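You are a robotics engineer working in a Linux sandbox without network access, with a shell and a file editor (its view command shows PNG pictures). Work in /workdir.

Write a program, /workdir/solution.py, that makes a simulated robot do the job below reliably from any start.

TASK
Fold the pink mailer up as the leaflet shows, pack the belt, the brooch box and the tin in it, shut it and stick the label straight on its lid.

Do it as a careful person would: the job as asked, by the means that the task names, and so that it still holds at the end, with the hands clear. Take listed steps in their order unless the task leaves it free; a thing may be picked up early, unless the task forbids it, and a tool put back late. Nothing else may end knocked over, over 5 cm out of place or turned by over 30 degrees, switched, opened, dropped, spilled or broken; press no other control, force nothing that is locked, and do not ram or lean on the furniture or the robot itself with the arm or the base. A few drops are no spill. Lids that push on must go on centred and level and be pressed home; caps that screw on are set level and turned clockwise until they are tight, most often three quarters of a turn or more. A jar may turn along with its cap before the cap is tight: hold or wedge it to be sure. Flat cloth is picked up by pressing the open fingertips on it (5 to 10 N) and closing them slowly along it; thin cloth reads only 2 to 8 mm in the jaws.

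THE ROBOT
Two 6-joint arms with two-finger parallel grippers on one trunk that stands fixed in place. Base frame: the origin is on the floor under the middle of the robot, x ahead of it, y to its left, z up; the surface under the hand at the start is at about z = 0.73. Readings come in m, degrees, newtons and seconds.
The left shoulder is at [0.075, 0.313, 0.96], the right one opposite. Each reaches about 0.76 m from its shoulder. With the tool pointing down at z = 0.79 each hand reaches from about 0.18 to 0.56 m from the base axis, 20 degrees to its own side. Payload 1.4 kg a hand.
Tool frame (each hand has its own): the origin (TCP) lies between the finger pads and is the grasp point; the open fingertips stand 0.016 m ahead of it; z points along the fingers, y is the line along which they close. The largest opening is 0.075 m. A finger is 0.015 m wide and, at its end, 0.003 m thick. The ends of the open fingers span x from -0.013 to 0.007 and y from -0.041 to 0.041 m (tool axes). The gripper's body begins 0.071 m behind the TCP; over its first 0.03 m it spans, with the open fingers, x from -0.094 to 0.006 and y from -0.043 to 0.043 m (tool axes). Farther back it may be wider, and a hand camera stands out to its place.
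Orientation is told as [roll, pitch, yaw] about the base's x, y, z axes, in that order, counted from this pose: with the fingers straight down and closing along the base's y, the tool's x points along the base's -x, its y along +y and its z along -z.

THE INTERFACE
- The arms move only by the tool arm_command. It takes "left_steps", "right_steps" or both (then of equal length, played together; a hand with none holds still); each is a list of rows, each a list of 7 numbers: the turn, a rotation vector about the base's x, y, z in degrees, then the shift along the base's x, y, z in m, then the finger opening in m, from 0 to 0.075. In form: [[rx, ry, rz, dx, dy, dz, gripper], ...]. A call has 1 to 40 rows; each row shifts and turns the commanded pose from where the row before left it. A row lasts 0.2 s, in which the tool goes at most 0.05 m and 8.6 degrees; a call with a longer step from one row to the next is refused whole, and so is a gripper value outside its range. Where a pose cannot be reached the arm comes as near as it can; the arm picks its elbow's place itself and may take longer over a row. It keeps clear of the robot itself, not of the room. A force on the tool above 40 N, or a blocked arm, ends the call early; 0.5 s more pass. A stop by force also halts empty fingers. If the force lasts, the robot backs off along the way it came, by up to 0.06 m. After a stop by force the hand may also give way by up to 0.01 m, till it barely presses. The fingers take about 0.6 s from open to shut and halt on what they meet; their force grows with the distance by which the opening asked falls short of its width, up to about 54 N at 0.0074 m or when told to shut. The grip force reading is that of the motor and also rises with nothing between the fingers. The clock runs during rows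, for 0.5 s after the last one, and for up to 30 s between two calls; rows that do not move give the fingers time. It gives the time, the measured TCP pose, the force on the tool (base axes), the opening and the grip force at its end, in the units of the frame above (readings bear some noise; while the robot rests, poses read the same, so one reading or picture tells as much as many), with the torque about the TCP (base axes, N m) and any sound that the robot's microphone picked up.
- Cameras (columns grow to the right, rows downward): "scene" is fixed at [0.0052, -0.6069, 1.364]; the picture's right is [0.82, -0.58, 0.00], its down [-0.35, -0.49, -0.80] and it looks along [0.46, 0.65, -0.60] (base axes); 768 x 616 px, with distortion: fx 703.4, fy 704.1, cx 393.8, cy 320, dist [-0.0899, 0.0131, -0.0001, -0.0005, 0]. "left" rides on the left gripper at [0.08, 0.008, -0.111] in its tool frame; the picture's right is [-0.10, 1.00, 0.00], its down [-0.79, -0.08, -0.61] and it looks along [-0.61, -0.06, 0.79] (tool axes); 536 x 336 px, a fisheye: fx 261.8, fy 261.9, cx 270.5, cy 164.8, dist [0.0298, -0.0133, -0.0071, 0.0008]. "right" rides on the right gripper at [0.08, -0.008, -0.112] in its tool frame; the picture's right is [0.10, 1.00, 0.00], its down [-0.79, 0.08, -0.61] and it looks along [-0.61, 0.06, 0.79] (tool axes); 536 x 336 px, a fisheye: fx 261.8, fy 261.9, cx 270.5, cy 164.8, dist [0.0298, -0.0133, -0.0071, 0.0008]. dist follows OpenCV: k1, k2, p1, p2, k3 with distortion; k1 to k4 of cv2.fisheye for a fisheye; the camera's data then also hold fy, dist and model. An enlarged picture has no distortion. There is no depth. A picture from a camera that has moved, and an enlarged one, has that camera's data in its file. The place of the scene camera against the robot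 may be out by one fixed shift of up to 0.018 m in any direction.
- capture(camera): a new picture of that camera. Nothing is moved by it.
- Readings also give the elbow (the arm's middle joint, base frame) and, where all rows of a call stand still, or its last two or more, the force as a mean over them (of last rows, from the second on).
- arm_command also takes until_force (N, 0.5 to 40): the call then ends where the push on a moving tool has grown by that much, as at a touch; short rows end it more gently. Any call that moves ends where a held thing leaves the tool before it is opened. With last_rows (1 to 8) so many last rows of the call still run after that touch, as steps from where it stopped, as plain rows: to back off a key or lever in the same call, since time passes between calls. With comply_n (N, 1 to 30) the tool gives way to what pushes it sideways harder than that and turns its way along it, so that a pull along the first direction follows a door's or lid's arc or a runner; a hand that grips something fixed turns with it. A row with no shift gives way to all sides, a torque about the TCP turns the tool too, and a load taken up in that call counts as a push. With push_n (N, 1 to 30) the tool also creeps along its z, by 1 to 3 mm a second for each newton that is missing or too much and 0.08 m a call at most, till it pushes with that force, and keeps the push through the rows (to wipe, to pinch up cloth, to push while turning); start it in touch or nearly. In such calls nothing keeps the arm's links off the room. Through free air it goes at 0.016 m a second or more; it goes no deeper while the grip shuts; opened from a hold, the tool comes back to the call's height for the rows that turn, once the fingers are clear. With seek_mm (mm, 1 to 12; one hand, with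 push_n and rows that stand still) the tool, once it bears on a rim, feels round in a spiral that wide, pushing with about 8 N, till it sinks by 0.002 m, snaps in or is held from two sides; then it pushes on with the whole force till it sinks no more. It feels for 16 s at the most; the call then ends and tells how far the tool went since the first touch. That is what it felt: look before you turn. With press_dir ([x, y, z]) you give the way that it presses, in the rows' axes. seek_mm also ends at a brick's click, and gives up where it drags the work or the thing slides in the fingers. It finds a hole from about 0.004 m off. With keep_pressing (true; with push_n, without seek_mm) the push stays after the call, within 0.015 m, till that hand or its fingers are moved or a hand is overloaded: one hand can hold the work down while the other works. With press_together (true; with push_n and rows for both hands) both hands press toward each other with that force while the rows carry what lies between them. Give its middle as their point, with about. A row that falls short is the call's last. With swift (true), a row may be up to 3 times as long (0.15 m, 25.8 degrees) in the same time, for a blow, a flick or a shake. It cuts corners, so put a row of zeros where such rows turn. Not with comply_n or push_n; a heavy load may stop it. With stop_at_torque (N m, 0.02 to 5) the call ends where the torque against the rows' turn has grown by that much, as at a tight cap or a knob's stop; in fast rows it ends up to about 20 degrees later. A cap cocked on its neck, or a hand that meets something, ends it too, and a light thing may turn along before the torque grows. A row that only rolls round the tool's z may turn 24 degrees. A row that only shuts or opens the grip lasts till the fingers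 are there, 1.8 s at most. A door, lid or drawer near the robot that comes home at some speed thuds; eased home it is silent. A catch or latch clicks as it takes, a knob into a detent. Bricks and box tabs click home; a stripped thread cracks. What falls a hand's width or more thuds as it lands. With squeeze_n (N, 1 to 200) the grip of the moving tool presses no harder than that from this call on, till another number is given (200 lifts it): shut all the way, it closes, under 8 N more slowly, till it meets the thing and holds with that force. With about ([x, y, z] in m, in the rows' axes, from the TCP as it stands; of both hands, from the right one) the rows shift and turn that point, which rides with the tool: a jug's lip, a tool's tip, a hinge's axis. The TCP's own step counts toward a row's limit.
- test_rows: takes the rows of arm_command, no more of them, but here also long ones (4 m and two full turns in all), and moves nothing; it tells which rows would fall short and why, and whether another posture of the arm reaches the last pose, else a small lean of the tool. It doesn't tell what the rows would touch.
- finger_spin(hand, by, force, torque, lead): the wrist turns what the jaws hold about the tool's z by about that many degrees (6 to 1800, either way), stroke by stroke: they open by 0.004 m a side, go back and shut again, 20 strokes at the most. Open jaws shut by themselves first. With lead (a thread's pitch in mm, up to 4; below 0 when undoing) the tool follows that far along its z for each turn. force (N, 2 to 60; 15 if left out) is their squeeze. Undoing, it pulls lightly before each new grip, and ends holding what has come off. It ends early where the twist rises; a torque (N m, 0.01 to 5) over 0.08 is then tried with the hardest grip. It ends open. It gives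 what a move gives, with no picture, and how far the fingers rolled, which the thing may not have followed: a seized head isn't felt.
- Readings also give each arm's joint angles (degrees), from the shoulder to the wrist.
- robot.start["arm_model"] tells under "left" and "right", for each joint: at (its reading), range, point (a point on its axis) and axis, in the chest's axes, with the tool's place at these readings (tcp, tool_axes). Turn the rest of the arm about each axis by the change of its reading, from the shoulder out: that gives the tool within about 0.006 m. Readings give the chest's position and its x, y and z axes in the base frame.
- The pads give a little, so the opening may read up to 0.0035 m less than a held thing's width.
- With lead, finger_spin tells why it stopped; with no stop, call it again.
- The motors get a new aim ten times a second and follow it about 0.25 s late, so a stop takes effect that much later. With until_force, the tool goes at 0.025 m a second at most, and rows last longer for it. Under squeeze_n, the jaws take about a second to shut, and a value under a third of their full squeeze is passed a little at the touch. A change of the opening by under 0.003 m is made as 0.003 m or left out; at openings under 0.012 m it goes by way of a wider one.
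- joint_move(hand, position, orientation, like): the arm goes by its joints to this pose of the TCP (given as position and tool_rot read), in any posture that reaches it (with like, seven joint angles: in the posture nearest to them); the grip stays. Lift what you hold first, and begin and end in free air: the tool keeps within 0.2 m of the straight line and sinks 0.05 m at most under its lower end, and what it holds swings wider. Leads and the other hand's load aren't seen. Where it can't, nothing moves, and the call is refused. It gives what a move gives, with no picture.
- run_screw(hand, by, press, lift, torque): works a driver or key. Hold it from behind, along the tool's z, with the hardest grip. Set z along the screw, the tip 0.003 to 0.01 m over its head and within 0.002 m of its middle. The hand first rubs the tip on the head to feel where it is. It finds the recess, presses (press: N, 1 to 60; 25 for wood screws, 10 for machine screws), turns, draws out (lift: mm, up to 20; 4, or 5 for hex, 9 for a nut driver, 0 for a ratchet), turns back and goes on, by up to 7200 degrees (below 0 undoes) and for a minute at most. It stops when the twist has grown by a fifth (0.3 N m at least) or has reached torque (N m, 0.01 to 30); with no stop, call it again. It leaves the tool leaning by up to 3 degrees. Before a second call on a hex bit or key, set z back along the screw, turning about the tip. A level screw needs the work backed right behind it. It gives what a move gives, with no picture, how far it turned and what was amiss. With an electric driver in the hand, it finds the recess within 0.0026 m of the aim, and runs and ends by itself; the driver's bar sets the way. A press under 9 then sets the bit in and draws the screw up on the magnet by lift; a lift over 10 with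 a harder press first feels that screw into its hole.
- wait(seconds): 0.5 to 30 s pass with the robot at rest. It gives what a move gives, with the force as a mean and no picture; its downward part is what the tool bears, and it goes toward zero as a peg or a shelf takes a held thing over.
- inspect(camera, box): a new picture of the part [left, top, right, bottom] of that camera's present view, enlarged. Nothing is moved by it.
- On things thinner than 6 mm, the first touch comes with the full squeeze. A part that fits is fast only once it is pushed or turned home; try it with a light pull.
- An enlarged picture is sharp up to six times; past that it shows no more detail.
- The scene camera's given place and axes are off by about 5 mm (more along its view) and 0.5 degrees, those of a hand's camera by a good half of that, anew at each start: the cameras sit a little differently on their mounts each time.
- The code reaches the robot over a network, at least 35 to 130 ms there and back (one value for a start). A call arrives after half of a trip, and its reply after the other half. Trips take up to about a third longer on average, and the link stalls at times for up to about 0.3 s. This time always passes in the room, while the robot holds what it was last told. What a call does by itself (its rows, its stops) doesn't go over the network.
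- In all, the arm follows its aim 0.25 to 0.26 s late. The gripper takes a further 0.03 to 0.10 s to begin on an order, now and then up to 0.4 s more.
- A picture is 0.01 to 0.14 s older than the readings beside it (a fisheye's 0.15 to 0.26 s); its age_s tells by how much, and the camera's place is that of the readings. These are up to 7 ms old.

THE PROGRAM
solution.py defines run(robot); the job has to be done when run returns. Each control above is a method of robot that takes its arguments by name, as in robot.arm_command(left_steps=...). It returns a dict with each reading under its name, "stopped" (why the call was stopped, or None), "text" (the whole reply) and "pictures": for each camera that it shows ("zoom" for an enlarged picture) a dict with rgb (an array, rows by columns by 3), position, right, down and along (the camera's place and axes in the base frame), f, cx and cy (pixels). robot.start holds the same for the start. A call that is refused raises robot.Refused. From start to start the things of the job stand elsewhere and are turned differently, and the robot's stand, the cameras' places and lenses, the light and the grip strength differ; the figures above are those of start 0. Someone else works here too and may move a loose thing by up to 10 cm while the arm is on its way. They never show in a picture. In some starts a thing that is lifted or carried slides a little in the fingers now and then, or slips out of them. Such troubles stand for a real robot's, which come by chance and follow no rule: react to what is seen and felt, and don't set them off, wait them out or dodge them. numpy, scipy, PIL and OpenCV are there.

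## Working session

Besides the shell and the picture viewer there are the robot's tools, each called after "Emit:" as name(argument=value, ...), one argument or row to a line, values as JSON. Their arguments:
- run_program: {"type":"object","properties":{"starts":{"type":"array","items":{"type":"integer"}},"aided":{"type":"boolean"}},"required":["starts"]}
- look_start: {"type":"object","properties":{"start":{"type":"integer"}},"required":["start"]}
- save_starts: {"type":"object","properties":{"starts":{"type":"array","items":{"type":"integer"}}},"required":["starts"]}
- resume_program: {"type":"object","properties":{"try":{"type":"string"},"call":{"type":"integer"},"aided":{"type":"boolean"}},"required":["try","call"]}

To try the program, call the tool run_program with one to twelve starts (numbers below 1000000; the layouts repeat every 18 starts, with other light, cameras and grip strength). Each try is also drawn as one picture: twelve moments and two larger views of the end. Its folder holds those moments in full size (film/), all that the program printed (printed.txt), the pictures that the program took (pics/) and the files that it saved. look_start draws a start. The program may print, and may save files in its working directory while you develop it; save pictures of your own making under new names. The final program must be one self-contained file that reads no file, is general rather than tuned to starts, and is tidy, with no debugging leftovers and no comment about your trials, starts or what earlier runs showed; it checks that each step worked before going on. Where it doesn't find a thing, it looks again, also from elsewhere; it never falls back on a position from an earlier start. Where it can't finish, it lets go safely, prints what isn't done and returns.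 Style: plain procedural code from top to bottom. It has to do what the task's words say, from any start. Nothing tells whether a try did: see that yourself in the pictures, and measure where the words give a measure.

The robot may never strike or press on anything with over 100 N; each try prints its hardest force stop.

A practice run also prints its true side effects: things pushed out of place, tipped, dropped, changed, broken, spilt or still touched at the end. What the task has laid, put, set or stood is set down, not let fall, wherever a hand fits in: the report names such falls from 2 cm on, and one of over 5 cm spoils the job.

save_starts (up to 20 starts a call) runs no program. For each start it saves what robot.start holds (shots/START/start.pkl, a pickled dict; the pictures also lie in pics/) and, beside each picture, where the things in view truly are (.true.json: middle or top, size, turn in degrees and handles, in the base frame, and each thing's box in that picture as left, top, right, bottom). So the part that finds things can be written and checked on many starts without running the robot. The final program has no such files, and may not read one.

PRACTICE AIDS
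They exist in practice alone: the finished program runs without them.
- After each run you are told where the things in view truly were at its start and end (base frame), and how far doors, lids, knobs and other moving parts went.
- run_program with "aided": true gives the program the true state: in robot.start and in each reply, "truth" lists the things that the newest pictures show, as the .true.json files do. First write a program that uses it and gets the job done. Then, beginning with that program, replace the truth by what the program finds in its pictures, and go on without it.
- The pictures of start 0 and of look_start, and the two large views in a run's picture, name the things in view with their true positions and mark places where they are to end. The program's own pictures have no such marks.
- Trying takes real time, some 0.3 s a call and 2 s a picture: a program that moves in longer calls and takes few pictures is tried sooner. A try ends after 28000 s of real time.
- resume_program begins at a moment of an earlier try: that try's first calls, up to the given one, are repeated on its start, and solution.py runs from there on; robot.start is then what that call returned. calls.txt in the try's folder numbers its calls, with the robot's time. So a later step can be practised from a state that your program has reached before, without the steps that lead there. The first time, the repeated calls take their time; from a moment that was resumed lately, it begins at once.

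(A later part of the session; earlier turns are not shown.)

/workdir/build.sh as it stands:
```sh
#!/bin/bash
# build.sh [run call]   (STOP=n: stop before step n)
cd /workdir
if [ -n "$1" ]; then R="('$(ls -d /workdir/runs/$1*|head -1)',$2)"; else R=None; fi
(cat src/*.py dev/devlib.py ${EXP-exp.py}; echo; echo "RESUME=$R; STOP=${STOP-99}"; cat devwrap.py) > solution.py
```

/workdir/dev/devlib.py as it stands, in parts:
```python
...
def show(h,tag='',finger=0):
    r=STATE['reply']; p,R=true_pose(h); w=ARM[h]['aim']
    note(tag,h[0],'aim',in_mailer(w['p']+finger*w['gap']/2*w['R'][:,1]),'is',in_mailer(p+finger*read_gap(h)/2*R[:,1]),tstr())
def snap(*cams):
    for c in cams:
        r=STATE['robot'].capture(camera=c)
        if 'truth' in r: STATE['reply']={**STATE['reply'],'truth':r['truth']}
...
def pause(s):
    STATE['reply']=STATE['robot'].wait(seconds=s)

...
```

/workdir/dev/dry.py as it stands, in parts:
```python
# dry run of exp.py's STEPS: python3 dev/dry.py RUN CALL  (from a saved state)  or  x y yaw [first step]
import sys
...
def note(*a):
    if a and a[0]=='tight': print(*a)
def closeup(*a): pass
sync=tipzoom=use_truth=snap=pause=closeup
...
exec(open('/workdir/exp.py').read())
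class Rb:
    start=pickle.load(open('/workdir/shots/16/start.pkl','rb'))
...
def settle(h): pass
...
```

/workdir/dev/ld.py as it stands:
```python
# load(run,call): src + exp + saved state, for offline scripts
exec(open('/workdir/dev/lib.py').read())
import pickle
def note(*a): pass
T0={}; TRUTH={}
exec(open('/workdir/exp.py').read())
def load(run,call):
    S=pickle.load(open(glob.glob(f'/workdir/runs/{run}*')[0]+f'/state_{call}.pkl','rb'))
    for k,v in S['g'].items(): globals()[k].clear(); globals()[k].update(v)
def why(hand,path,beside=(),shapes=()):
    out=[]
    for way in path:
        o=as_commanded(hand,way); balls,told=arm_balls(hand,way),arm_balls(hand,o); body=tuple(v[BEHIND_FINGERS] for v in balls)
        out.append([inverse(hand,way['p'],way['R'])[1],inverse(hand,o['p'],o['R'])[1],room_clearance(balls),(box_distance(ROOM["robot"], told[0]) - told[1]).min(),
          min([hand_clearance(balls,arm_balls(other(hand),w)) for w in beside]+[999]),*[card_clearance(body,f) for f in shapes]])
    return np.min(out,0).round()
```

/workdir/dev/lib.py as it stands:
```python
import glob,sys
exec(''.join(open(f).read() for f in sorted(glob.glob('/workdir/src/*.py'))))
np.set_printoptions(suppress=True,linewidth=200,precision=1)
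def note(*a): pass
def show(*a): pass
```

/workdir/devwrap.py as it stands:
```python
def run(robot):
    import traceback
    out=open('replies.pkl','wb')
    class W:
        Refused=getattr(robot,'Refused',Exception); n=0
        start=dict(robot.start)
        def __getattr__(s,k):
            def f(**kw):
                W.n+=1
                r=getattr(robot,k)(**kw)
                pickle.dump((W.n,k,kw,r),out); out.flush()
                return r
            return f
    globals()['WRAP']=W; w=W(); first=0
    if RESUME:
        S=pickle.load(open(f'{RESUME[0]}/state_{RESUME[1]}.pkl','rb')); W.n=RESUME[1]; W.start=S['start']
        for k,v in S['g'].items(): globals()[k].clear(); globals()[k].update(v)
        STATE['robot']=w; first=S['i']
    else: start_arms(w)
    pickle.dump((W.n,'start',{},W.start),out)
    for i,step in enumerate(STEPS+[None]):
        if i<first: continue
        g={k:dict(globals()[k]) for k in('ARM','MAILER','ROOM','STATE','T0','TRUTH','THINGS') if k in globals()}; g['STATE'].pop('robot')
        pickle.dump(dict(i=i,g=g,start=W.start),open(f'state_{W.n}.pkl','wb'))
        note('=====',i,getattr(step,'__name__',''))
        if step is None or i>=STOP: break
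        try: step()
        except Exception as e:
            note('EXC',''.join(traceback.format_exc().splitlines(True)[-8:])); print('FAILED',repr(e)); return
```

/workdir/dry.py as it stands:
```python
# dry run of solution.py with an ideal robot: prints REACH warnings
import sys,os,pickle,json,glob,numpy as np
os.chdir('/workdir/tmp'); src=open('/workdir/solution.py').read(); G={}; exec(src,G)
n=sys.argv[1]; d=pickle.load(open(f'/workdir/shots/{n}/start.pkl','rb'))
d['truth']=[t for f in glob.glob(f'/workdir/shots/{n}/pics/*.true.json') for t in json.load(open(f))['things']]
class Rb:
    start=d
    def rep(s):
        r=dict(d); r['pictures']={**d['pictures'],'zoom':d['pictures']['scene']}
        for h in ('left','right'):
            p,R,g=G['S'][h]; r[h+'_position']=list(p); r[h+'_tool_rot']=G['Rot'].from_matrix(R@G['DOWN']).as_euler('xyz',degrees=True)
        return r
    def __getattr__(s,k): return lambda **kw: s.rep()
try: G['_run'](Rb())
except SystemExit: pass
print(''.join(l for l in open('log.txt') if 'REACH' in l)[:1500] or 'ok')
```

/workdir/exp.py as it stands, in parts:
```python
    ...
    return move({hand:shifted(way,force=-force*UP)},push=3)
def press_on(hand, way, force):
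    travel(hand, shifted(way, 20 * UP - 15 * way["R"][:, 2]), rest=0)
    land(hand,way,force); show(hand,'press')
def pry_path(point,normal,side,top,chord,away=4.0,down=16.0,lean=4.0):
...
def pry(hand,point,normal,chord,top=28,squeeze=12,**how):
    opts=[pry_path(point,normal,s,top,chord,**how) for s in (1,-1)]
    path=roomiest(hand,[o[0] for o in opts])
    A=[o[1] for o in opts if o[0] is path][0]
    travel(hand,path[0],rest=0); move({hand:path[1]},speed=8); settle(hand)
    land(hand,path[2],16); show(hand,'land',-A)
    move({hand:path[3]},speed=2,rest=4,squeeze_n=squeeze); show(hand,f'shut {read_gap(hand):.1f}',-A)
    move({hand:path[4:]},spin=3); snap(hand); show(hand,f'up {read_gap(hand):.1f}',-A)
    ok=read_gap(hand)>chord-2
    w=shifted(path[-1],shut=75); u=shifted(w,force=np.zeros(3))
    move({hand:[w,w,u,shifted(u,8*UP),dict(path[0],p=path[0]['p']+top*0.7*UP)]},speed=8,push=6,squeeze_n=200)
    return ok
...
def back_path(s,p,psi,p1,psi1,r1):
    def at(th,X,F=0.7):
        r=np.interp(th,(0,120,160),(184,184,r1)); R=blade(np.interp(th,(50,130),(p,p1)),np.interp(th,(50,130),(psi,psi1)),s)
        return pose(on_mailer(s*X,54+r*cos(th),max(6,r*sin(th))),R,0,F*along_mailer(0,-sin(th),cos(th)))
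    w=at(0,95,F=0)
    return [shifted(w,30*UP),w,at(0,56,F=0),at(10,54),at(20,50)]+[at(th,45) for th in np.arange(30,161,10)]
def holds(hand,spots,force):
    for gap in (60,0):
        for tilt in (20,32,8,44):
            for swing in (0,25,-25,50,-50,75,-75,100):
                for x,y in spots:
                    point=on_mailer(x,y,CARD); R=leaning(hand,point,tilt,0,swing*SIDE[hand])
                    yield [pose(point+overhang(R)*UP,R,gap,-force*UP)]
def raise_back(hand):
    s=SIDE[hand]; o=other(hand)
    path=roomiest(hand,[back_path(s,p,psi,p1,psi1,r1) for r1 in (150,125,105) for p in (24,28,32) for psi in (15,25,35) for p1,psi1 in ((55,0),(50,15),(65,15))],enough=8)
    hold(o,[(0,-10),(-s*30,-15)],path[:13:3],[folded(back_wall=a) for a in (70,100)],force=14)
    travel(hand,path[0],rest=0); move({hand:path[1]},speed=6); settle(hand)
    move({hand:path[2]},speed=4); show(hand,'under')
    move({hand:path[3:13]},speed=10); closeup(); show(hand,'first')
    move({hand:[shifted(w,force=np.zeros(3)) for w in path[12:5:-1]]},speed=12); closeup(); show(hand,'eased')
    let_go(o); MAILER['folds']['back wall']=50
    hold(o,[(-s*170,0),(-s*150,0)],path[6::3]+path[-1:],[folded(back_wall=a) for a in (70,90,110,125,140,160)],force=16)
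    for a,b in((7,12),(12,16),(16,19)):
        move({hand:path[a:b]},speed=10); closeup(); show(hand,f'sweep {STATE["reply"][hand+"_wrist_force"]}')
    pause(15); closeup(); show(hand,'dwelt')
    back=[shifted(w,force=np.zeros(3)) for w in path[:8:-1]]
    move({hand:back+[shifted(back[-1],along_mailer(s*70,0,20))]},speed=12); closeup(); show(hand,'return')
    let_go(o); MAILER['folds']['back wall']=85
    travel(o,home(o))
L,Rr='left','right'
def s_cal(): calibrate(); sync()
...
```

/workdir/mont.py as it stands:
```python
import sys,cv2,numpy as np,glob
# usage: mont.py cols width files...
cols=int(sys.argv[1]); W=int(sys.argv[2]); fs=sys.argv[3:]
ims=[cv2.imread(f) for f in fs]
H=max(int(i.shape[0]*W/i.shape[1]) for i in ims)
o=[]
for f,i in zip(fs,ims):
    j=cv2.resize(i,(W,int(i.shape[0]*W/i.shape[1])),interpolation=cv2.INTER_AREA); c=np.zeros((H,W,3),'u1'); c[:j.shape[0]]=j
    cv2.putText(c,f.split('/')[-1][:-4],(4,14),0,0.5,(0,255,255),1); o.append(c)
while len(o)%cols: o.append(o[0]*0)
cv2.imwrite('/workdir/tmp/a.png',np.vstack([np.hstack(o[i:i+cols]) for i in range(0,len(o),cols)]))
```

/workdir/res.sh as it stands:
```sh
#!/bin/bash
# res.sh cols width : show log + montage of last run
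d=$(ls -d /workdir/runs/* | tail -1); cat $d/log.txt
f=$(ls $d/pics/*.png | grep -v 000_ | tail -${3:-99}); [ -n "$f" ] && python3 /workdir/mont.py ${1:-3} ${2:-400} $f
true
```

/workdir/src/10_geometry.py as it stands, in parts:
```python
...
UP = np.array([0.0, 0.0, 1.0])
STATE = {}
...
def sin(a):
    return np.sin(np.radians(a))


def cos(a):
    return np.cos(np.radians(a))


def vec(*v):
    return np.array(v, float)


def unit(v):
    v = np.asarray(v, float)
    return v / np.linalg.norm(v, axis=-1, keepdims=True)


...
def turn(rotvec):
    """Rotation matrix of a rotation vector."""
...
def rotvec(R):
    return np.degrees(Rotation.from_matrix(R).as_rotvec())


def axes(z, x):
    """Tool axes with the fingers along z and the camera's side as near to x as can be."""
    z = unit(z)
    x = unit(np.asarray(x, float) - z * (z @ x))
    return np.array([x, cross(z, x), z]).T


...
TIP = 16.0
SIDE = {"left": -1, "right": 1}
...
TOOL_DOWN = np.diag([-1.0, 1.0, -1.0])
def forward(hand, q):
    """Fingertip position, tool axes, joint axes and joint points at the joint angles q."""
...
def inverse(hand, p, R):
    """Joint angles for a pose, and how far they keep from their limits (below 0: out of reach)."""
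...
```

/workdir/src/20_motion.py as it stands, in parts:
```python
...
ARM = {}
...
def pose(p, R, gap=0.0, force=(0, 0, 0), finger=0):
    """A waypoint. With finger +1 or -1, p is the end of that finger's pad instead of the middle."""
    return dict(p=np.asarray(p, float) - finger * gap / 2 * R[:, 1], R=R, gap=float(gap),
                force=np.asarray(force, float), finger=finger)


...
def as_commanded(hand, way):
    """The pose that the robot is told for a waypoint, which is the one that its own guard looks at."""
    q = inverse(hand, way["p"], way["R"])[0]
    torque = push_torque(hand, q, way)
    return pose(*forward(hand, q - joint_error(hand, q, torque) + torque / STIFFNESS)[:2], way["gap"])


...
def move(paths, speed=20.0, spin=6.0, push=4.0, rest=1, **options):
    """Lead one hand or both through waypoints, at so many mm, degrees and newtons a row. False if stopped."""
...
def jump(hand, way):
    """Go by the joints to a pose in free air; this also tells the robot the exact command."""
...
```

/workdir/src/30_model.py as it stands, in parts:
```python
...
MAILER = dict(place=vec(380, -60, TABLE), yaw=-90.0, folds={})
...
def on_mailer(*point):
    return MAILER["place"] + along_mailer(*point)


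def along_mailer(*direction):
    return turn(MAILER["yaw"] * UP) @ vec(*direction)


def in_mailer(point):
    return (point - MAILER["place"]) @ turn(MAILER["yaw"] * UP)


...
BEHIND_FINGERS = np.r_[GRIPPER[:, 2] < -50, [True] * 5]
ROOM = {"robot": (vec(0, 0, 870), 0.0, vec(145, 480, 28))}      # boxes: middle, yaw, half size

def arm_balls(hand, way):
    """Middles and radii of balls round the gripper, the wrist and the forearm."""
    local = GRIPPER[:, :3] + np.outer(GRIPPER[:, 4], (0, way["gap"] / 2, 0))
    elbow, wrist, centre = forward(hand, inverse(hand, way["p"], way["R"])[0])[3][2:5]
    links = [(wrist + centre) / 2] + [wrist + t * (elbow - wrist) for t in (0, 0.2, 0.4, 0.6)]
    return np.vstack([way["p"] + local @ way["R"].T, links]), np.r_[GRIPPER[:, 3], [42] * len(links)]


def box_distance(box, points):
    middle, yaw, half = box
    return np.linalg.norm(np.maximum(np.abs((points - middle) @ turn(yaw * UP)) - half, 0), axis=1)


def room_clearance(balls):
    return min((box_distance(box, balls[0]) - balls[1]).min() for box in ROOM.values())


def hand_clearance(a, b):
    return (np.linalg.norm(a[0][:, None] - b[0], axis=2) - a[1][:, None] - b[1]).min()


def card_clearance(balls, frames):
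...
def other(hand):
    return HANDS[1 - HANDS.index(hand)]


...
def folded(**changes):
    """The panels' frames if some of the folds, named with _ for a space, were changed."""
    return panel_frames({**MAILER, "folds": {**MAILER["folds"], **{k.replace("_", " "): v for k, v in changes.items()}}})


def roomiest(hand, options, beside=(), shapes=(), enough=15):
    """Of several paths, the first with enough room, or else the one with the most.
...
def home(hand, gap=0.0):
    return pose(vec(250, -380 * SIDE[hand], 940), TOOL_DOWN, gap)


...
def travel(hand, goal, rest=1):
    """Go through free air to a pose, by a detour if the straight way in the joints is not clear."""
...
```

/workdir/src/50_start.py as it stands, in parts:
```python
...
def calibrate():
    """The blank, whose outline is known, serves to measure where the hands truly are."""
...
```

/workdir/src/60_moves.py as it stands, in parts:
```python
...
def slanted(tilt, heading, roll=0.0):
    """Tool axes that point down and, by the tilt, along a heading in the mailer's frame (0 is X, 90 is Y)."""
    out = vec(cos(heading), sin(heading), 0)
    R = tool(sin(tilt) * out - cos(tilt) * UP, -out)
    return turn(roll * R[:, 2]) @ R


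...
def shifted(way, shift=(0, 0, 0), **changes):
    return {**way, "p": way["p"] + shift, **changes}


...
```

View /workdir/tmp/a.png

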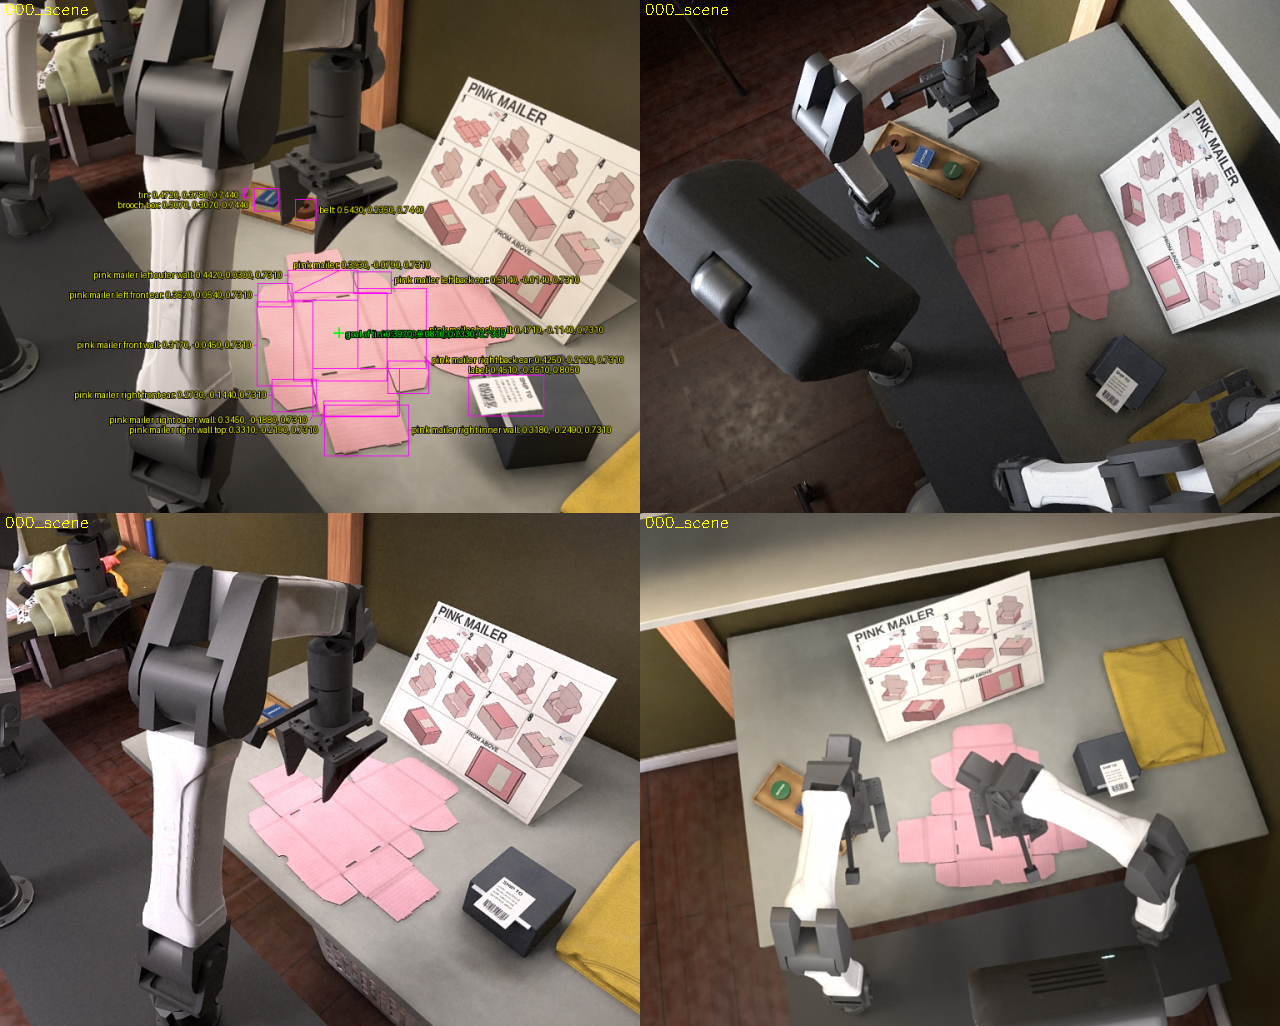

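```bash
cd /workdir && cat > tmp/probe.py <<'E'
import re
def scan(hand,p,R,step,gap=0):
    p0,R0=ARM[hand]['command']; q0=inverse(hand,p0,R0)[0]; q1,m=inverse(hand,p,R)
    if m<0: return 'unreach'
    rows=[]; 
    for t in np.linspace(0,1,7)[1:]:
        a,B=forward(hand,q0+t*(q1-q0))[:2]
        rows.append([*rotvec(B@R0.T),*((a-TIP*B[:,2]-p0+TIP*R0[:,2])/1000),gap/1000]); p0,R0=a,B
    rows+= [[0,0,0,*(vec(*step)/1000),gap/1000]]*34
    t=STATE['robot'].test_rows(**{hand+'_steps':[[float(v) for v in r] for r in rows]})['text']
    m=re.search(r'\(row (\d+): ([^;]*)',t)
    if not m: return 'free'
    k=int(m.group(1))-6; P=p+k*vec(*step); b=arm_balls(hand,pose(P,R,gap))
    return k,m.group(2)[8:],P,'cam',b[0][-6],'wrist',b[0][-10]
def s_probe():
    h='right'; jump(h,home(h)); jump('left',home('left'))
    for y in (-130,0,-300):
        for z in (700,740,770,800,830,860,890,920,950):
            note('cam',y,z,scan(h,vec(350,y,z-135),TOOL_DOWN,(-4,0,0)))
    for y in (-130,):
        for z in (740,770,800,830,860,890):
            R=axes(vec(sin(55),0,-cos(55)),vec(0,-1,0))
            note('wrist',y,z,scan(h,vec(440,y,z-105),R,(-4,0,0)))
    for x in (100,140):
        note('up',x,scan(h,vec(300,-130,560),TOOL_DOWN,(-4,0,0)))
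STEPS=[s_probe]
E
EXP=tmp/probe.py ./build.sh
```

```text
(no output)
```

Emit:
run_program(
  starts=[13],
)

```text
start 13: the program ran to its end; ended at 8 s after 37 calls; force stops 0; side effects: none; picture: runs/034_start13/film.png
truly, at the start (base frame, m): pink mailer middle [0.347, -0.066, 0.731], turned -88.0 degrees; belt middle [0.309, 0.276, 0.744], turned -87.0 degrees; pink mailer inside top [0.351, -0.066, 0.733], turned -88.0 degrees; brooch box middle [0.389, 0.281, 0.744], turned -83.0 degrees; tin middle [0.469, 0.285, 0.744], turned -87.0 degrees; label middle [0.414, -0.302, 0.805], turned -121.0 degrees; pink mailer front wall middle [0.263, -0.068, 0.731], turned to 0.0 degrees (shut 90.0, open 0.0); pink mailer back wall middle [0.432, -0.064, 0.731], turned to -0.0 degrees (shut 90.0, open 0.0); pink mailer right outer wall middle [0.35, -0.185, 0.731], turned to -0.0 degrees (shut 90.0, open 0.0); pink mailer right front ear middle [0.267, -0.177, 0.731], turned to -0.0 degrees (shut 90.0, open 0.0); pink mailer left outer wall middle [0.344, 0.053, 0.731], turned to -0.0 degrees (shut 90.0, open 0.0); pink mailer left front ear middle [0.261, 0.041, 0.731], turned to -0.0 degrees (shut 90.0, open 0.0); pink mailer right wall top middle [0.351, -0.219, 0.731], turned to 0.0 degrees (shut 90.0, open 0.0); pink mailer right back ear middle [0.433, -0.172, 0.731], turned to 0.0 degrees (shut 90.0, open 0.0); pink mailer left back ear middle [0.427, 0.045, 0.731], turned to 0.0 degrees (shut 90.0, open 0.0); pink mailer left wall top middle [0.343, 0.087, 0.731], turned to 0.0 degrees (shut 90.0, open 0.0)
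truly, at the end (base frame, m): pink mailer middle [0.347, -0.066, 0.731], turned -88.0 degrees; belt middle [0.309, 0.276, 0.744], turned -87.0 degrees; pink mailer inside top [0.351, -0.066, 0.733], turned -88.0 degrees; brooch box middle [0.389, 0.281, 0.744], turned -83.0 degrees; tin middle [0.469, 0.285, 0.744], turned -87.0 degrees; label middle [0.414, -0.302, 0.805], turned -121.0 degrees; pink mailer right inner wall middle [0.352, -0.252, 0.731], turned to 0.0 degrees (shut 90.0, open 0.0); label feeder middle [0.453, -0.326, 0.767], turned -121.0 degrees; order tray middle [0.389, 0.281, 0.736], turned -87.0 degrees; pink mailer right wall top middle [0.351, -0.219, 0.731], turned to 0.0 degrees (shut 90.0, open 0.0); pink mailer right front ear middle [0.267, -0.177, 0.731], turned to -0.0 degrees (shut 90.0, open 0.0); pink mailer right outer wall middle [0.35, -0.185, 0.731], turned to -0.0 degrees (shut 90.0, open 0.0); pink mailer right back ear middle [0.433, -0.172, 0.731], turned to 0.0 degrees (shut 90.0, open 0.0); pink mailer left inner wall middle [0.342, 0.12, 0.731], turned to 0.0 degrees (shut 90.0, open 0.0); pink mailer left wall top middle [0.343, 0.087, 0.731], turned to 0.0 degrees (shut 90.0, open 0.0); pink mailer front wall middle [0.263, -0.068, 0.731], turned to 0.0 degrees (shut 90.0, open 0.0)
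truly, parts that move: pink mailer front wall turns from 90 (shut) to 0 (open) degrees: 0 at the start, 0 to 0 on the way, 0 at the end; pink mailer back wall turns from 90 (shut) to 0 (open) degrees: -0 at the start, -0 to -0 on the way, -0 at the end; pink mailer right outer wall turns from 90 (shut) to 0 (open) degrees: -0 at the start, -0 to -0 on the way, -0 at the end; pink mailer right front ear turns from 90 (shut) to 0 (open) degrees: -0 at the start, -0 to -0 on the way, -0 at the end; pink mailer left outer wall turns from 90 (shut) to 0 (open) degrees: -0 at the start, -0 to -0 on the way, -0 at the end; pink mailer left front ear turns from 90 (shut) to 0 (open) degrees: -0 at the start, -0 to -0 on the way, -0 at the end; pink mailer right wall top turns from 90 (shut) to 0 (open) degrees: 0 at the start, 0 to 0 on the way, 0 at the end; pink mailer right back ear turns from 90 (shut) to 0 (open) degrees: 0 at the start, 0 to 0 on the way, 0 at the end
```

```bash
cd /workdir && cat runs/034*/log.txt | sed 's/array//g' | cut -c1-170
```

```text
0 ===== 0 s_probe
3 cam -130 700 free
4 cam -130 740 free
5 cam -130 770 free
6 cam -130 800 (22, "would meet the robot's body", ([ 262., -130.,  665.]), 'cam', ([ 178., -130.,  800.]), 'wrist', ([ 306.5, -130. ,  847. ]))
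7 cam -130 830 (22, "would meet the robot's body", ([ 262., -130.,  695.]), 'cam', ([ 178., -130.,  830.]), 'wrist', ([ 306.5, -130. ,  877. ]))
8 cam -130 860 (23, "would meet the robot's body", ([ 258., -130.,  725.]), 'cam', ([ 174., -130.,  860.]), 'wrist', ([ 302.5, -130. ,  907. ]))
9 cam -130 890 free
10 cam -130 920 free
11 cam -130 950 free
12 cam 0 700 free
13 cam 0 740 free
14 cam 0 770 free
15 cam 0 800 (22, "would meet the robot's body", ([262.,   0., 665.]), 'cam', ([178.,   0., 800.]), 'wrist', ([306.5,   0. , 847. ]))
16 cam 0 830 (22, "would meet the robot's body", ([262.,   0., 695.]), 'cam', ([178.,   0., 830.]), 'wrist', ([306.5,   0. , 877. ]))
17 cam 0 860 (23, "would meet the robot's body", ([258.,   0., 725.]), 'cam', ([174.,   0., 860.]), 'wrist', ([302.5,   0. , 907. ]))
18 cam 0 890 free
19 cam 0 920 free
20 cam 0 950 free
21 cam -300 700 free
22 cam -300 740 free
23 cam -300 770 free
24 cam -300 800 (22, "would meet the robot's body", ([ 262., -300.,  665.]), 'cam', ([ 178., -300.,  800.]), 'wrist', ([ 306.5, -300. ,  847. ]))
25 cam -300 830 (22, "would meet the robot's body", ([ 262., -300.,  695.]), 'cam', ([ 178., -300.,  830.]), 'wrist', ([ 306.5, -300. ,  877. ]))
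26 cam -300 860 (23, "would meet the robot's body", ([ 258., -300.,  725.]), 'cam', ([ 174., -300.,  860.]), 'wrist', ([ 302.5, -300. ,  907. ]))
27 cam -300 890 free
28 cam -300 920 (34, "would meet the robot's body", ([ 214., -300.,  785.]), 'cam', ([ 130., -300.,  920.]), 'wrist', ([ 258.5, -300. ,  967. ]))
29 cam -300 950 (31, "would meet the robot's body", ([ 226., -300.,  815.]), 'cam', ([ 142., -300.,  950.]), 'wrist', ([ 270.5, -300. ,  997. ]))
30 wrist -130 740 (13, "would meet the robot's body", ([ 388., -130.,  635.]), 'cam', ([ 277.4, -214. ,  712.4]), 'wrist', ([238.9, -85.5, 739.4]))
31 wrist -130 770 (13, "would meet the robot's body", ([ 388., -130.,  665.]), 'cam', ([ 277.4, -214. ,  742.4]), 'wrist', ([238.9, -85.5, 769.4]))
32 wrist -130 800 (13, "would meet the robot's body", ([ 388., -130.,  695.]), 'cam', ([ 277.4, -214. ,  772.4]), 'wrist', ([238.9, -85.5, 799.4]))
33 wrist -130 830 (16, "would meet the robot's body", ([ 376., -130.,  725.]), 'cam', ([ 265.4, -214. ,  802.4]), 'wrist', ([226.9, -85.5, 829.4]))
34 wrist -130 860 (24, "would meet the robot's body", ([ 344., -130.,  755.]), 'cam', ([ 233.4, -214. ,  832.4]), 'wrist', ([194.9, -85.5, 859.4]))
35 wrist -130 890 (32, "would meet the robot's body", ([ 312., -130.,  785.]), 'cam', ([ 201.4, -214. ,  862.4]), 'wrist', ([162.9, -85.5, 889.4]))
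36 up 100 (34, "would meet the robot's body", ([ 164., -130.,  560.]), 'cam', ([  80., -130.,  695.]), 'wrist', ([ 208.5, -130. ,  742. ]))
37 up 140 (34, "would meet the robot's body", ([ 164., -130.,  560.]), 'cam', ([  80., -130.,  695.]), 'wrist', ([ 208.5, -130. ,  742. ]))
37 ===== 1 
```

```bash
cd /workdir && python3 - <<'E'
s=open('src/30_model.py').read()
s=s.replace('''ROOM = {"robot": (vec(0, 0, 870), 0.0, vec(145, 480, 28))}      # boxes: middle, yaw, half size''',
'''# Boxes are (middle, yaw, half size).
BODY = [(vec(0, 0, 829), 0.0, vec(155, 480, 21)), (vec(60, 300, 900), 0.0, vec(55, 55, 70)),
        (vec(60, -300, 900), 0.0, vec(55, 55, 70))]
ROOM = {}''')
s=s.replace('''def room_clearance(balls):
    return min((box_distance(box, balls[0]) - balls[1]).min() for box in ROOM.values())
''','''def box_clearance(balls, boxes):
    return min((box_distance(box, balls[0]) - balls[1]).min() for box in boxes)


def room_clearance(balls):
    return box_clearance(balls, BODY + list(ROOM.values()))
''')
s=s.replace('''(box_distance(ROOM["robot"], told[0]) - told[1]).min(),''','box_clearance(told, BODY),')
open('src/30_model.py','w').write(s)
s=open('dev/ld.py').read()
s=s.replace('''(box_distance(ROOM["robot"], told[0]) - told[1]).min()''','box_clearance(told,BODY)').replace("globals()[k].update(v)","globals()[k].update(v)\n    ROOM.pop('robot',0)")
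open('dev/ld.py','w').write(s)
s=open('devwrap.py').read()
s=s.replace("STATE['robot']=w; first","ROOM.pop('robot',0); STATE['robot']=w; first")
open('devwrap.py','w').write(s)
s=open('dev/dry.py').read()
s=s.replace("globals()[k].update(v)\n","globals()[k].update(v)\n    ROOM.pop('robot',0)\n")
open('dev/dry.py','w').write(s)
E
cat > tmp/t.py <<'E'
exec(open('/workdir/dev/ld.py').read())
R=axes(vec(sin(55),0,-cos(55)),vec(0,-1,0))
for P,RR in [((262,-130,665),TOOL_DOWN),((262,-130,695),TOOL_DOWN),((258,-130,725),TOOL_DOWN),((214,-130,635),TOOL_DOWN),((214,-130,755),TOOL_DOWN),((214,-300,785),TOOL_DOWN),((226,-300,815),TOOL_DOWN),((388,-130,635),R),((388,-130,665),R),((388,-130,695),R),((376,-130,725),R),((344,-130,755),R),((312,-130,785),R),((164,-130,560),TOOL_DOWN)]:
    print(P,round(room_clearance(arm_balls('right',pose(vec(*P),RR)))))
E
python3 tmp/t.py; ./build.sh 031 186; python3 dev/dry.py 031 186
```

```text
(262, -130, 665) 0
(262, -130, 695) -1
(258, -130, 725) -3
(214, -130, 635) 14
(214, -130, 755) 16
(214, -300, 785) -9
(226, -300, 815) 3
(388, -130, 635) 12
(388, -130, 665) 10
(388, -130, 695) 10
(376, -130, 725) 13
(344, -130, 755) 5
(312, -130, 785) 2
(164, -130, 560) 12
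-- s_back
['right'] [array([ 27.5, -25.1,  36.6])] ik,hands,cmd hands,room [22.9 18.2 19.1 -7.9]
['right'] [array([ 30. , -15. ,  10.8])] ik,hands,cmd hands,room [22.9  2.7  9.  16.1]
['right'] [array([ 30. , -15. ,   5.8])] ik,hands,cmd hands,room [22.9  3.5 24.9 16.6]
['right'] [array([ 30. , -15. ,   5.8])] ik,hands,cmd hands,room [22.9  3.5 63.4 16.3]
['right'] [array([ 27.5, -25.1,  46.6])] ik,hands,cmd hands,room [ 35.  123.1 129.7  -5.4]
tight right 14.983593342843662
ok
```

```bash
cd /workdir && python3 - <<'E'
s=open('exp.py').read()
s=s.replace('''def press_on(hand, way, force):
    travel(hand, shifted(way, 20 * UP - 15 * way["R"][:, 2]), rest=0)
''','''def above(way): return shifted(way,25*UP,force=np.zeros(3))
def let_go(hand):
    way=shifted(ARM[hand]["aim"],force=np.zeros(3))
    move({hand:[way,shifted(way,8*UP),above(way)]},speed=10,rest=0)
def hold(hand, spots, beside, shapes=(), force=18.0):
    way = roomiest(hand, ([w,above(w)] for w, in holds(hand, spots, force)), beside, [folded(), *shapes])[0]
    press_on(hand, shifted(way, force=np.zeros(3)), force)
def press_on(hand, way, force):
    travel(hand, above(way), rest=0)
''')
s=s.replace('''    hold(o,[(0,-10),(-s*30,-15)],path[:13:3],[folded(back_wall=a) for a in (70,100)],force=14)
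    travel(hand,path[0],rest=0); move''','''    travel(hand,path[0],rest=0)
    hold(o,[(0,-10),(-s*30,-15)],path[:13:3],[folded(back_wall=a) for a in (70,100)],force=14)
    move''')
open('exp.py','w').write(s)
E
./build.sh 031 186; python3 dev/dry.py 031 186
```

```text
-- s_back
tight right 14.983593342843662
ok
```

Emit:
resume_program(
  try="031_start13",
  call=186,
  aided=true,
)

```text
start 13: the program ran to its end; ended at 315 s after 59 calls; force stops 0; side effects: none; picture: runs/035_start13/film.png
truly, at the start (base frame, m): pink mailer middle [0.347, -0.066, 0.731], turned -88.0 degrees; belt middle [0.309, 0.276, 0.744], turned -87.0 degrees; pink mailer inside top [0.351, -0.066, 0.733], turned -88.0 degrees; brooch box middle [0.389, 0.281, 0.744], turned -83.0 degrees; tin middle [0.469, 0.285, 0.744], turned -87.0 degrees; label middle [0.414, -0.302, 0.805], turned -121.0 degrees; pink mailer front wall middle [0.263, -0.068, 0.731], turned to 0.0 degrees (shut 90.0, open 0.0); pink mailer back wall middle [0.432, -0.064, 0.731], turned to -0.0 degrees (shut 90.0, open 0.0); pink mailer right outer wall middle [0.35, -0.185, 0.731], turned to -0.0 degrees (shut 90.0, open 0.0); pink mailer right front ear middle [0.267, -0.177, 0.731], turned to -0.0 degrees (shut 90.0, open 0.0); pink mailer left outer wall middle [0.344, 0.053, 0.731], turned to -0.0 degrees (shut 90.0, open 0.0); pink mailer left front ear middle [0.261, 0.041, 0.731], turned to -0.0 degrees (shut 90.0, open 0.0); pink mailer right wall top middle [0.351, -0.219, 0.731], turned to 0.0 degrees (shut 90.0, open 0.0); pink mailer right back ear middle [0.433, -0.172, 0.731], turned to 0.0 degrees (shut 90.0, open 0.0); pink mailer left back ear middle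 [0.427, 0.045, 0.731], turned to 0.0 degrees (shut 90.0, open 0.0); pink mailer left wall top middle [0.343, 0.087, 0.731], turned to 0.0 degrees (shut 90.0, open 0.0)
truly, at the end (base frame, m): pink mailer middle [0.355, -0.069, 0.732], turned -94.0 degrees; belt middle [0.309, 0.276, 0.744], turned -87.0 degrees; pink mailer inside top [0.359, -0.07, 0.733], turned -94.0 degrees; brooch box middle [0.389, 0.281, 0.744], turned -83.0 degrees; tin middle [0.469, 0.285, 0.744], turned -87.0 degrees; label middle [0.414, -0.302, 0.805], turned -121.0 degrees; pink mailer right inner wall middle [0.342, -0.255, 0.731], turned to 0.5 degrees (shut 90.0, open 0.0); pink mailer right lid wing middle [0.398, -0.172, 0.844], turned to 0.1 degrees (shut 90.0, open 0.0); order tray middle [0.389, 0.281, 0.736], turned -87.0 degrees; label feeder middle [0.453, -0.326, 0.767], turned -121.0 degrees; pink mailer right wall top middle [0.344, -0.222, 0.732], turned to -0.6 degrees (shut 90.0, open 0.0); pink mailer right front ear middle [0.264, -0.172, 0.732], turned to 1.4 degrees (shut 90.0, open 0.0); pink mailer right outer wall middle [0.347, -0.188, 0.732], turned to 0.1 degrees (shut 90.0, open 0.0); pink mailer right back ear middle [0.405, -0.182, 0.76], turned to -1.3 degrees (shut 90.0, open 0.0); pink mailer tuck flap middle [0.387, -0.072, 0.92], turned to 1.1 degrees (shut 90.0, open 0.0); pink mailer lid middle [0.405, -0.073, 0.843], turned to 19.6 degrees (shut 90.0, open 0.0)
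truly, parts that move: pink mailer front wall turns from 90 (shut) to 0 (open) degrees: 0 at the start, 0 to 0.2 on the way, 0.2 at the end; pink mailer back wall turns from 90 (shut) to 0 (open) degrees: -0 at the start, -0 to 100.8 on the way, 82.9 at the end; pink mailer right outer wall turns from 90 (shut) to 0 (open) degrees: -0 at the start, -0 to 2.3 on the way, 0.1 at the end; pink mailer right front ear turns from 90 (shut) to 0 (open) degrees: -0 at the start, -0 to 1.4 on the way, 1.4 at the end; pink mailer left outer wall turns from 90 (shut) to 0 (open) degrees: -0 at the start, -0 to -0 on the way, 0 at the end; pink mailer left front ear turns from 90 (shut) to 0 (open) degrees: -0 at the start, -0 to 1.3 on the way, 1.1 at the end; pink mailer right wall top turns from 90 (shut) to 0 (open) degrees: 0 at the start, -0.7 to 1.2 on the way, -0.6 at the end; pink mailer right back ear turns from 90 (shut) to 0 (open) degrees: 0 at the start, -5.4 to 0.1 on the way, -1.3 at the end
```

```bash
cd /workdir && ./res.sh 4 400
```

```text
186 ===== 2 s_back
196 press r aim [ 30.  -15.    5.8] is [ 25.5 -12.3   8.6] M[348 -65 731] -89 t0 bw=10 l=-1
206 settle left 3 [1.6 0.6 1. ]
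208 under l aim [-56. 238.   6.] is [-57.8 242.6  10.1] M[348 -65 731] -89 t0 bw=10 l=-1
211 first l aim [-45.   22.  181.2] is [-46.3  23.9 179. ] M[355 -70 731] -94 t0 bw=101 l=7 tf=1
214 eased l aim [-45.  195.  118.3] is [-46.  194.9 117.5] M[355 -70 731] -94 t0 bw=47 l=1 tf=1
216 tight right 15.0
224 press r aim [170.    0.    5.8] is [168.8  -0.7   5.6] M[354 -70 732] -94 t0 l=1 tf=1
227 sweep [1.0, -0.6, -0.5] l aim [-45.  54. 184.] is [-45.7  54.1 181.1] M[354 -70 741] -94 t5 l=5 rfe=1 riw=1 row=2 rwt=1 tf=1
230 sweep [1.3, 0.8, 0.4] l aim [-45.  -58.8 134.4] is [-43.9 -58.8 133.1] M[354 -70 732] -94 t0 l=6 rfe=1 riw=1 rwt=-1 tf=1
233 sweep [0.7, 0.4, 1.8] l aim [-45.  -87.   51.3] is [-43.3 -88.1  52.9] M[354 -70 732] -94 t0 lfe=1 l=37 rbe=-5 riw=1 rwt=-1 tf=1
235 dwelt l aim [-45.  -87.   51.3] is [-43.4 -88.2  52.6] M[354 -70 732] -94 t0 lfe=1 l=37 rbe=-5 riw=1 rwt=-1 tf=1
238 return l aim [-115.   116.9  192.9] is [-116.4  115.7  190.7] M[354 -70 731] -94 t0 l=20 rbe=-1 rfe=1 riw=1 rwt=-1 tf=1
245 sync M[355 -69 732] -94 t0 l=20 rbe=-1 rfe=1 rwt=-1 tf=1
245 ===== 3 
```

View /workdir/tmp/a.png

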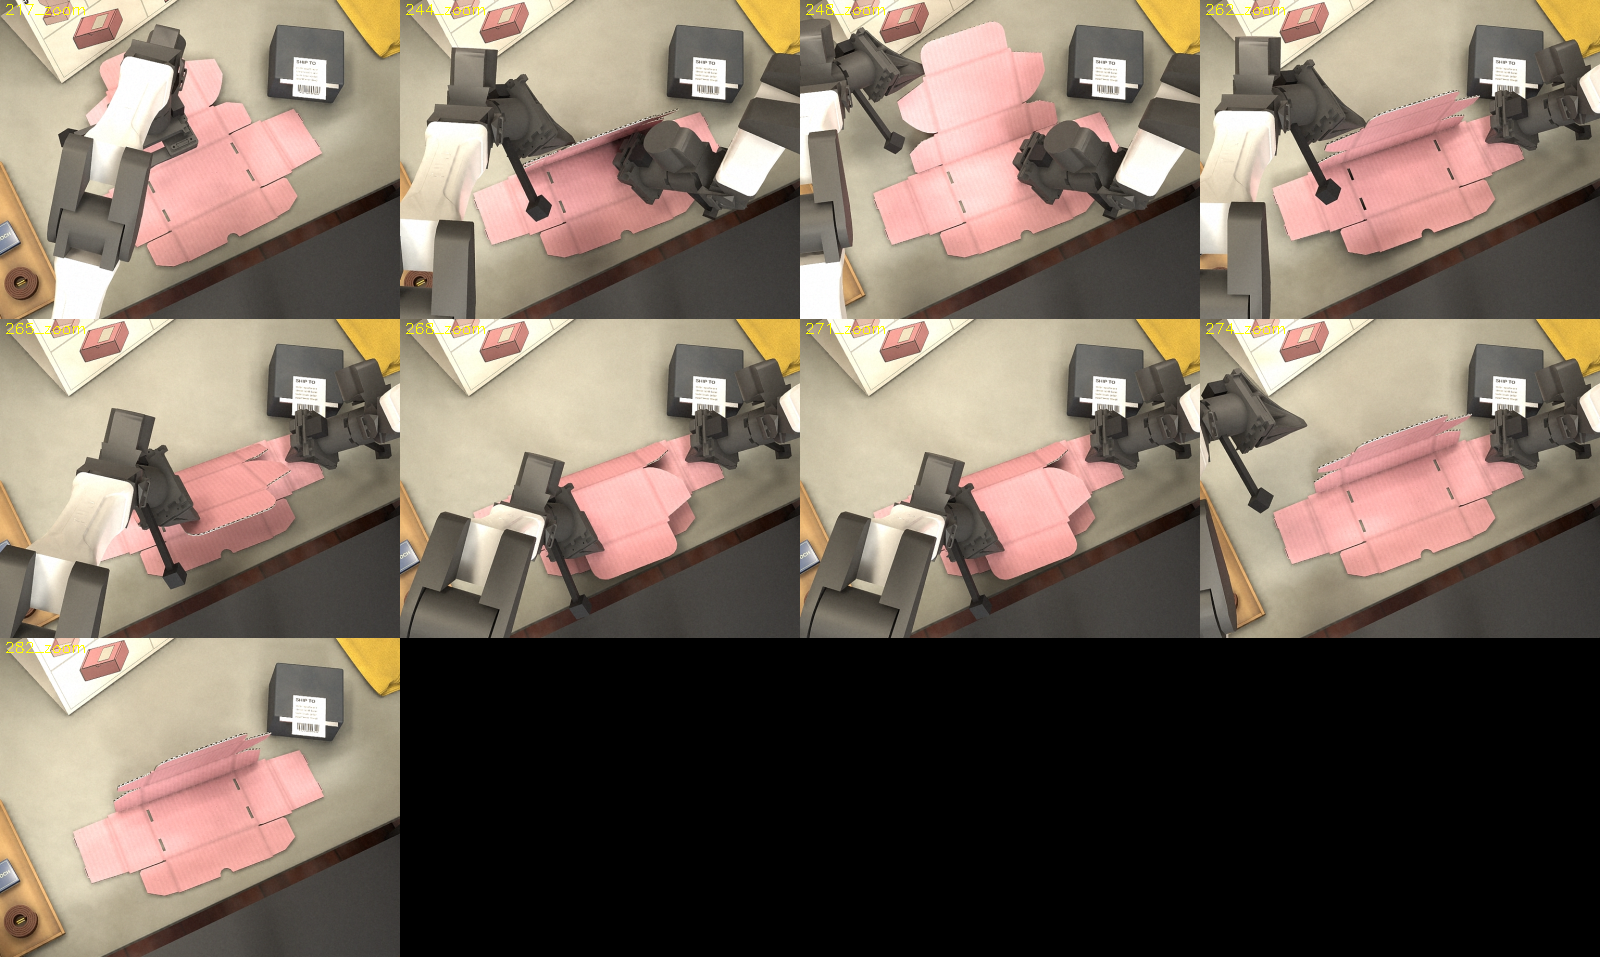

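```bash
cd /workdir
python3 - <<'E'
s=open('exp.py').read()
s=s[:s.index("L,Rr='left','right'")]
s=s.replace("r=np.interp(th,(0,120,160),(184,184,r1))","r=np.interp(th,(0,120,140),(184,184,r1))").replace("np.arange(30,161,10)","(*range(30,141,10),144,148)").replace("for r1 in (150,125,105)","for r1 in (85,105,125)")
s=s.replace('''def holds(hand,spots,force):
    for gap in (60,0):''','''def holds(hand,spots,force,gaps=(60,40,0)):
    for gap in gaps:''').replace("def hold(hand, spots, beside, shapes=(), force=18.0):","def hold(hand, spots, beside, shapes=(), force=18.0,gaps=(60,40,0)):").replace("holds(hand, spots, force))","holds(hand, spots, force,gaps))")
s+='''
def front_path(x,tilt,swing,side,top=152):
    R=slanted(tilt,90+swing,90*side); B=int(np.sign(R[:,1]@along_mailer(0,-1,0)))
    down=unit(along_mailer(0,sin(tilt),-cos(tilt)))
    def at(th,away=0,radial=0,along=0):
        out,ahead=along_mailer(0,-cos(th),sin(th)),along_mailer(0,sin(th),cos(th))
        edge=on_mailer(x,-54,1.5)+60.7*out-1.5*ahead
        depth=np.interp(th,(9,45),(9.5,16))
        p=edge+depth*(down if th<90-tilt else -out)+away*along_mailer(0,-1,0)
        return pose(p,R,np.interp(th,(60,100),(75,35)),-radial*out+along*ahead,B)
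    w=at(9,12)
    return [shifted(w,25*UP),w,at(9,1),at(9,0,5)]+[at(th,0,np.interp(th,(25,50),(5,0)),2.5) for th in (*range(15,top-4,6),top)]
def raise_front(hand):
    s=SIDE[hand]; o=other(hand)
    path=roomiest(hand,[front_path(25*s,t,sw*s,side) for t in (25,20,16) for sw in (0,15) for side in (1,-1)],enough=10)
    travel(hand,path[0],rest=0)
    hold(o,[(20*s,46),(0,46)],path[::4]+path[-1:],[folded(front_wall=a) for a in (90,120,150)],gaps=(0,))
    move({hand:path[1]},speed=5); settle(hand); f=path[0]['finger']
    move({hand:path[2:4]},speed=3,push=2); snap(hand); show(hand,'touch',f)
    for a,b in ((4,7),(7,12),(12,20),(20,99)):
        move({hand:path[a:b]},speed=6); snap(hand); show(hand,'sweep',f)
    pause(5); closeup(); show(hand,'dwelt',f)
    back=[shifted(w,force=np.zeros(3)) for w in path[:12:-1]]
    move({hand:back+[shifted(back[-1],45*UP)]},speed=10)
    let_go(o); MAILER['folds']['front wall']=87
    travel(o,home(o))
L,Rr='left','right'
def s_cal(): calibrate(); sync()
def s_pryfront():
    ROOM['feeder']=(vec(453,-326,767),-121,vec(62,62,40))
    for i in range(3):
        ok=pry(Rr,(35,-114.7),(0,-1),61,24); sync()
        if ok: break
def s_front():
    raise_front(Rr); travel(Rr,home(Rr)); sync()
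def s_pryback():
    for i in range(3):
        ok=pry(L,(-99,111.6),(0,1),58,28 if i else 20); sync()
        if ok and i: break
def s_back():
    raise_back(L); travel(L,home(L)); sync()
STEPS=[s_cal,s_pryfront,s_front,s_pryback,s_back]
'''
open('exp.py','w').write(s)
E
STOP=3 ./build.sh 031 140; python3 dev/dry.py 031 140
```

```text
-- s_pryfront
-- s_front
tight left 0Traceback (most recent call last):
  File "/workdir/dev/dry.py", line 32, in <module>
    for s in STEPS[first:]: print('--',s.__name__); s()
                                                    ~^^
  File "<string>", line 103, in s_front
  File "<string>", line 85, in raise_front
  File "<string>", line 11, in hold
  File "<string>", line 512, in roomiest
Failed: there is no room for the left hand to work
```

```bash
cd /workdir && cat > dev/explain.py <<'E'
_roomiest=roomiest
def terms(hand,path,beside,shapes):
    out=[]; oth=[(arm_balls(other(hand),w),arm_balls(other(hand),as_commanded(other(hand),w))) for w in beside]
    for way in path:
        o=as_commanded(hand,way); balls,told=arm_balls(hand,way),arm_balls(hand,o); body=tuple(v[BEHIND_FINGERS] for v in balls)
        out.append([2*inverse(hand,way['p'],way['R'])[1]-4,2*inverse(hand,o['p'],o['R'])[1]-4,room_clearance(balls),box_clearance(told,BODY),
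          min([hand_clearance(balls,a)-8 for a,b in oth]+[99]),min([hand_clearance(told,b) for a,b in oth]+[99]),min([card_clearance(body,f) for f in shapes]+[99])])
    return np.array(out)
def describe(w):
    z=w['R'][:,2]@turn(MAILER['yaw']*UP); x=w['R'][:,0]@turn(MAILER['yaw']*UP)
    return f"p{in_mailer(w['p']).round()} tilt{np.degrees(np.arccos(-z[2])):.0f} head{np.degrees(np.arctan2(z[1],z[0])):.0f} cam{np.degrees(np.arctan2(x[1],x[0])):.0f} gap{w['gap']:.0f}"
def roomiest(hand,options,beside=(),shapes=(),enough=15):
    options=list(options)
    try:
        p=_roomiest(hand,options,beside,shapes,enough); t=terms(hand,p,beside,shapes)
        print('  pick',hand,[i for i,o in enumerate(options) if o is p][0],'/',len(options),describe(p[0]),t.min(0).round()); return p
    except Failed:
        T=[terms(hand,p,beside,shapes) for p in options]
        print('  ik,cmd ik,room,body,hands,cmd hands,card')
        for i in np.argsort([-t.min() for t in T])[:4]: print('  ',i,describe(options[i][0]),T[i].min(0).round(),'at',T[i].min(1).argmin(),'/',len(T[i]))
        sys.exit()
E
sed -i "s#^class Rb:#exec(open('/workdir/dev/explain.py').read())\nclass Rb:#; s#    if a and a\[0\]=='tight': print(\*a)#    pass#" dev/dry.py; python3 dev/dry.py 031 140
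```

```text
-- s_pryfront
  pick right 1 / 2 p[ 35. -81.  26.] tilt2 head90 cam-0 gap75 [67. 82. 46. 43. 99. 99. 99.]
-- s_front
  pick right 1 / 12 p[ 25. -88.  42.] tilt25 head90 cam-0 gap75 [72. 72. 17. 14. 99. 99. 99.]
  ik,cmd ik,room,body,hands,cmd hands,card
   59 p[ 0. 46.  6.] tilt44 head-33 cam147 gap0 [ 63.  61. 153. 190.  -3.   9.  18.] at 0 / 2
   58 p[20. 46.  6.] tilt44 head-35 cam145 gap0 [ 64.  62. 134. 189.  -4.   3.  18.] at 0 / 2
   26 p[20. 46.  5.] tilt32 head-35 cam145 gap0 [ 64.  61. 119. 175.  -9. -11.  41.] at 0 / 2
   54 p[20. 46.  6.] tilt44 head-10 cam170 gap0 [ 99.  94. 137. 171. -11.   6.  17.] at 0 / 2
```

```bash
cd /workdir && python3 - <<'E'
s=open('exp.py').read()
s=s.replace('''        return pose(p,R,np.interp(th,(60,100),(75,35))''','''        return pose(p,slanted(tilt+np.interp(th,(90,140),(0,14)),90+swing,90*side),np.interp(th,(60,100),(75,30))''')
s=s.replace("[(20*s,46),(0,46)]","[(10*s,46),(-10*s,46)]")
open('exp.py','w').write(s)
E
STOP=3 ./build.sh 031 140; python3 dev/dry.py 031 140
```

```text
-- s_pryfront
  pick right 1 / 2 p[ 35. -81.  26.] tilt2 head90 cam-0 gap75 [67. 82. 46. 43. 99. 99. 99.]
-- s_front
  pick right 1 / 12 p[ 25. -88.  42.] tilt25 head90 cam-0 gap75 [72. 72. 17. 14. 99. 99. 99.]
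  pick left 58 / 64 p[10. 46.  6.] tilt44 head-34 cam146 gap0 [ 64.  62. 144. 191.  20.  17.  18.]
-- s_pryback
  pick left 1 / 2 p[-99.  78.  26.] tilt2 head-90 cam180 gap75 [ 52.  49. 180. 142.  99.  99.  99.]
  pick left 1 / 2 p[-99.  78.  26.] tilt2 head-90 cam180 gap75 [ 52.  49. 161. 127.  99.  99.  99.]
-- s_back
  pick left 0 / 81 p[-95. 238.  36.] tilt66 head15 cam-78 gap0 [62. 58. 74. 75. 99. 99. 99.]
  ik,cmd ik,room,body,hands,cmd hands,card
   178 p[ -0. -10.   6.] tilt44 head154 cam-26 gap0 [57. 52. 96. 67. 44. 54. -3.] at 0 / 2
   183 p[ 30. -15.   6.] tilt44 head175 cam-5 gap0 [ 71.  67.  61. 106.  63.  73.  -3.] at 1 / 2
   145 p[ 30. -15.   5.] tilt32 head125 cam-55 gap0 [62. 57. 42. 11. 38. 46. -4.] at 0 / 2
   157 p[ 30. -15.   5.] tilt32 head50 cam-130 gap0 [64. 67. 46. 22. 36. 41. -5.] at 1 / 2
```

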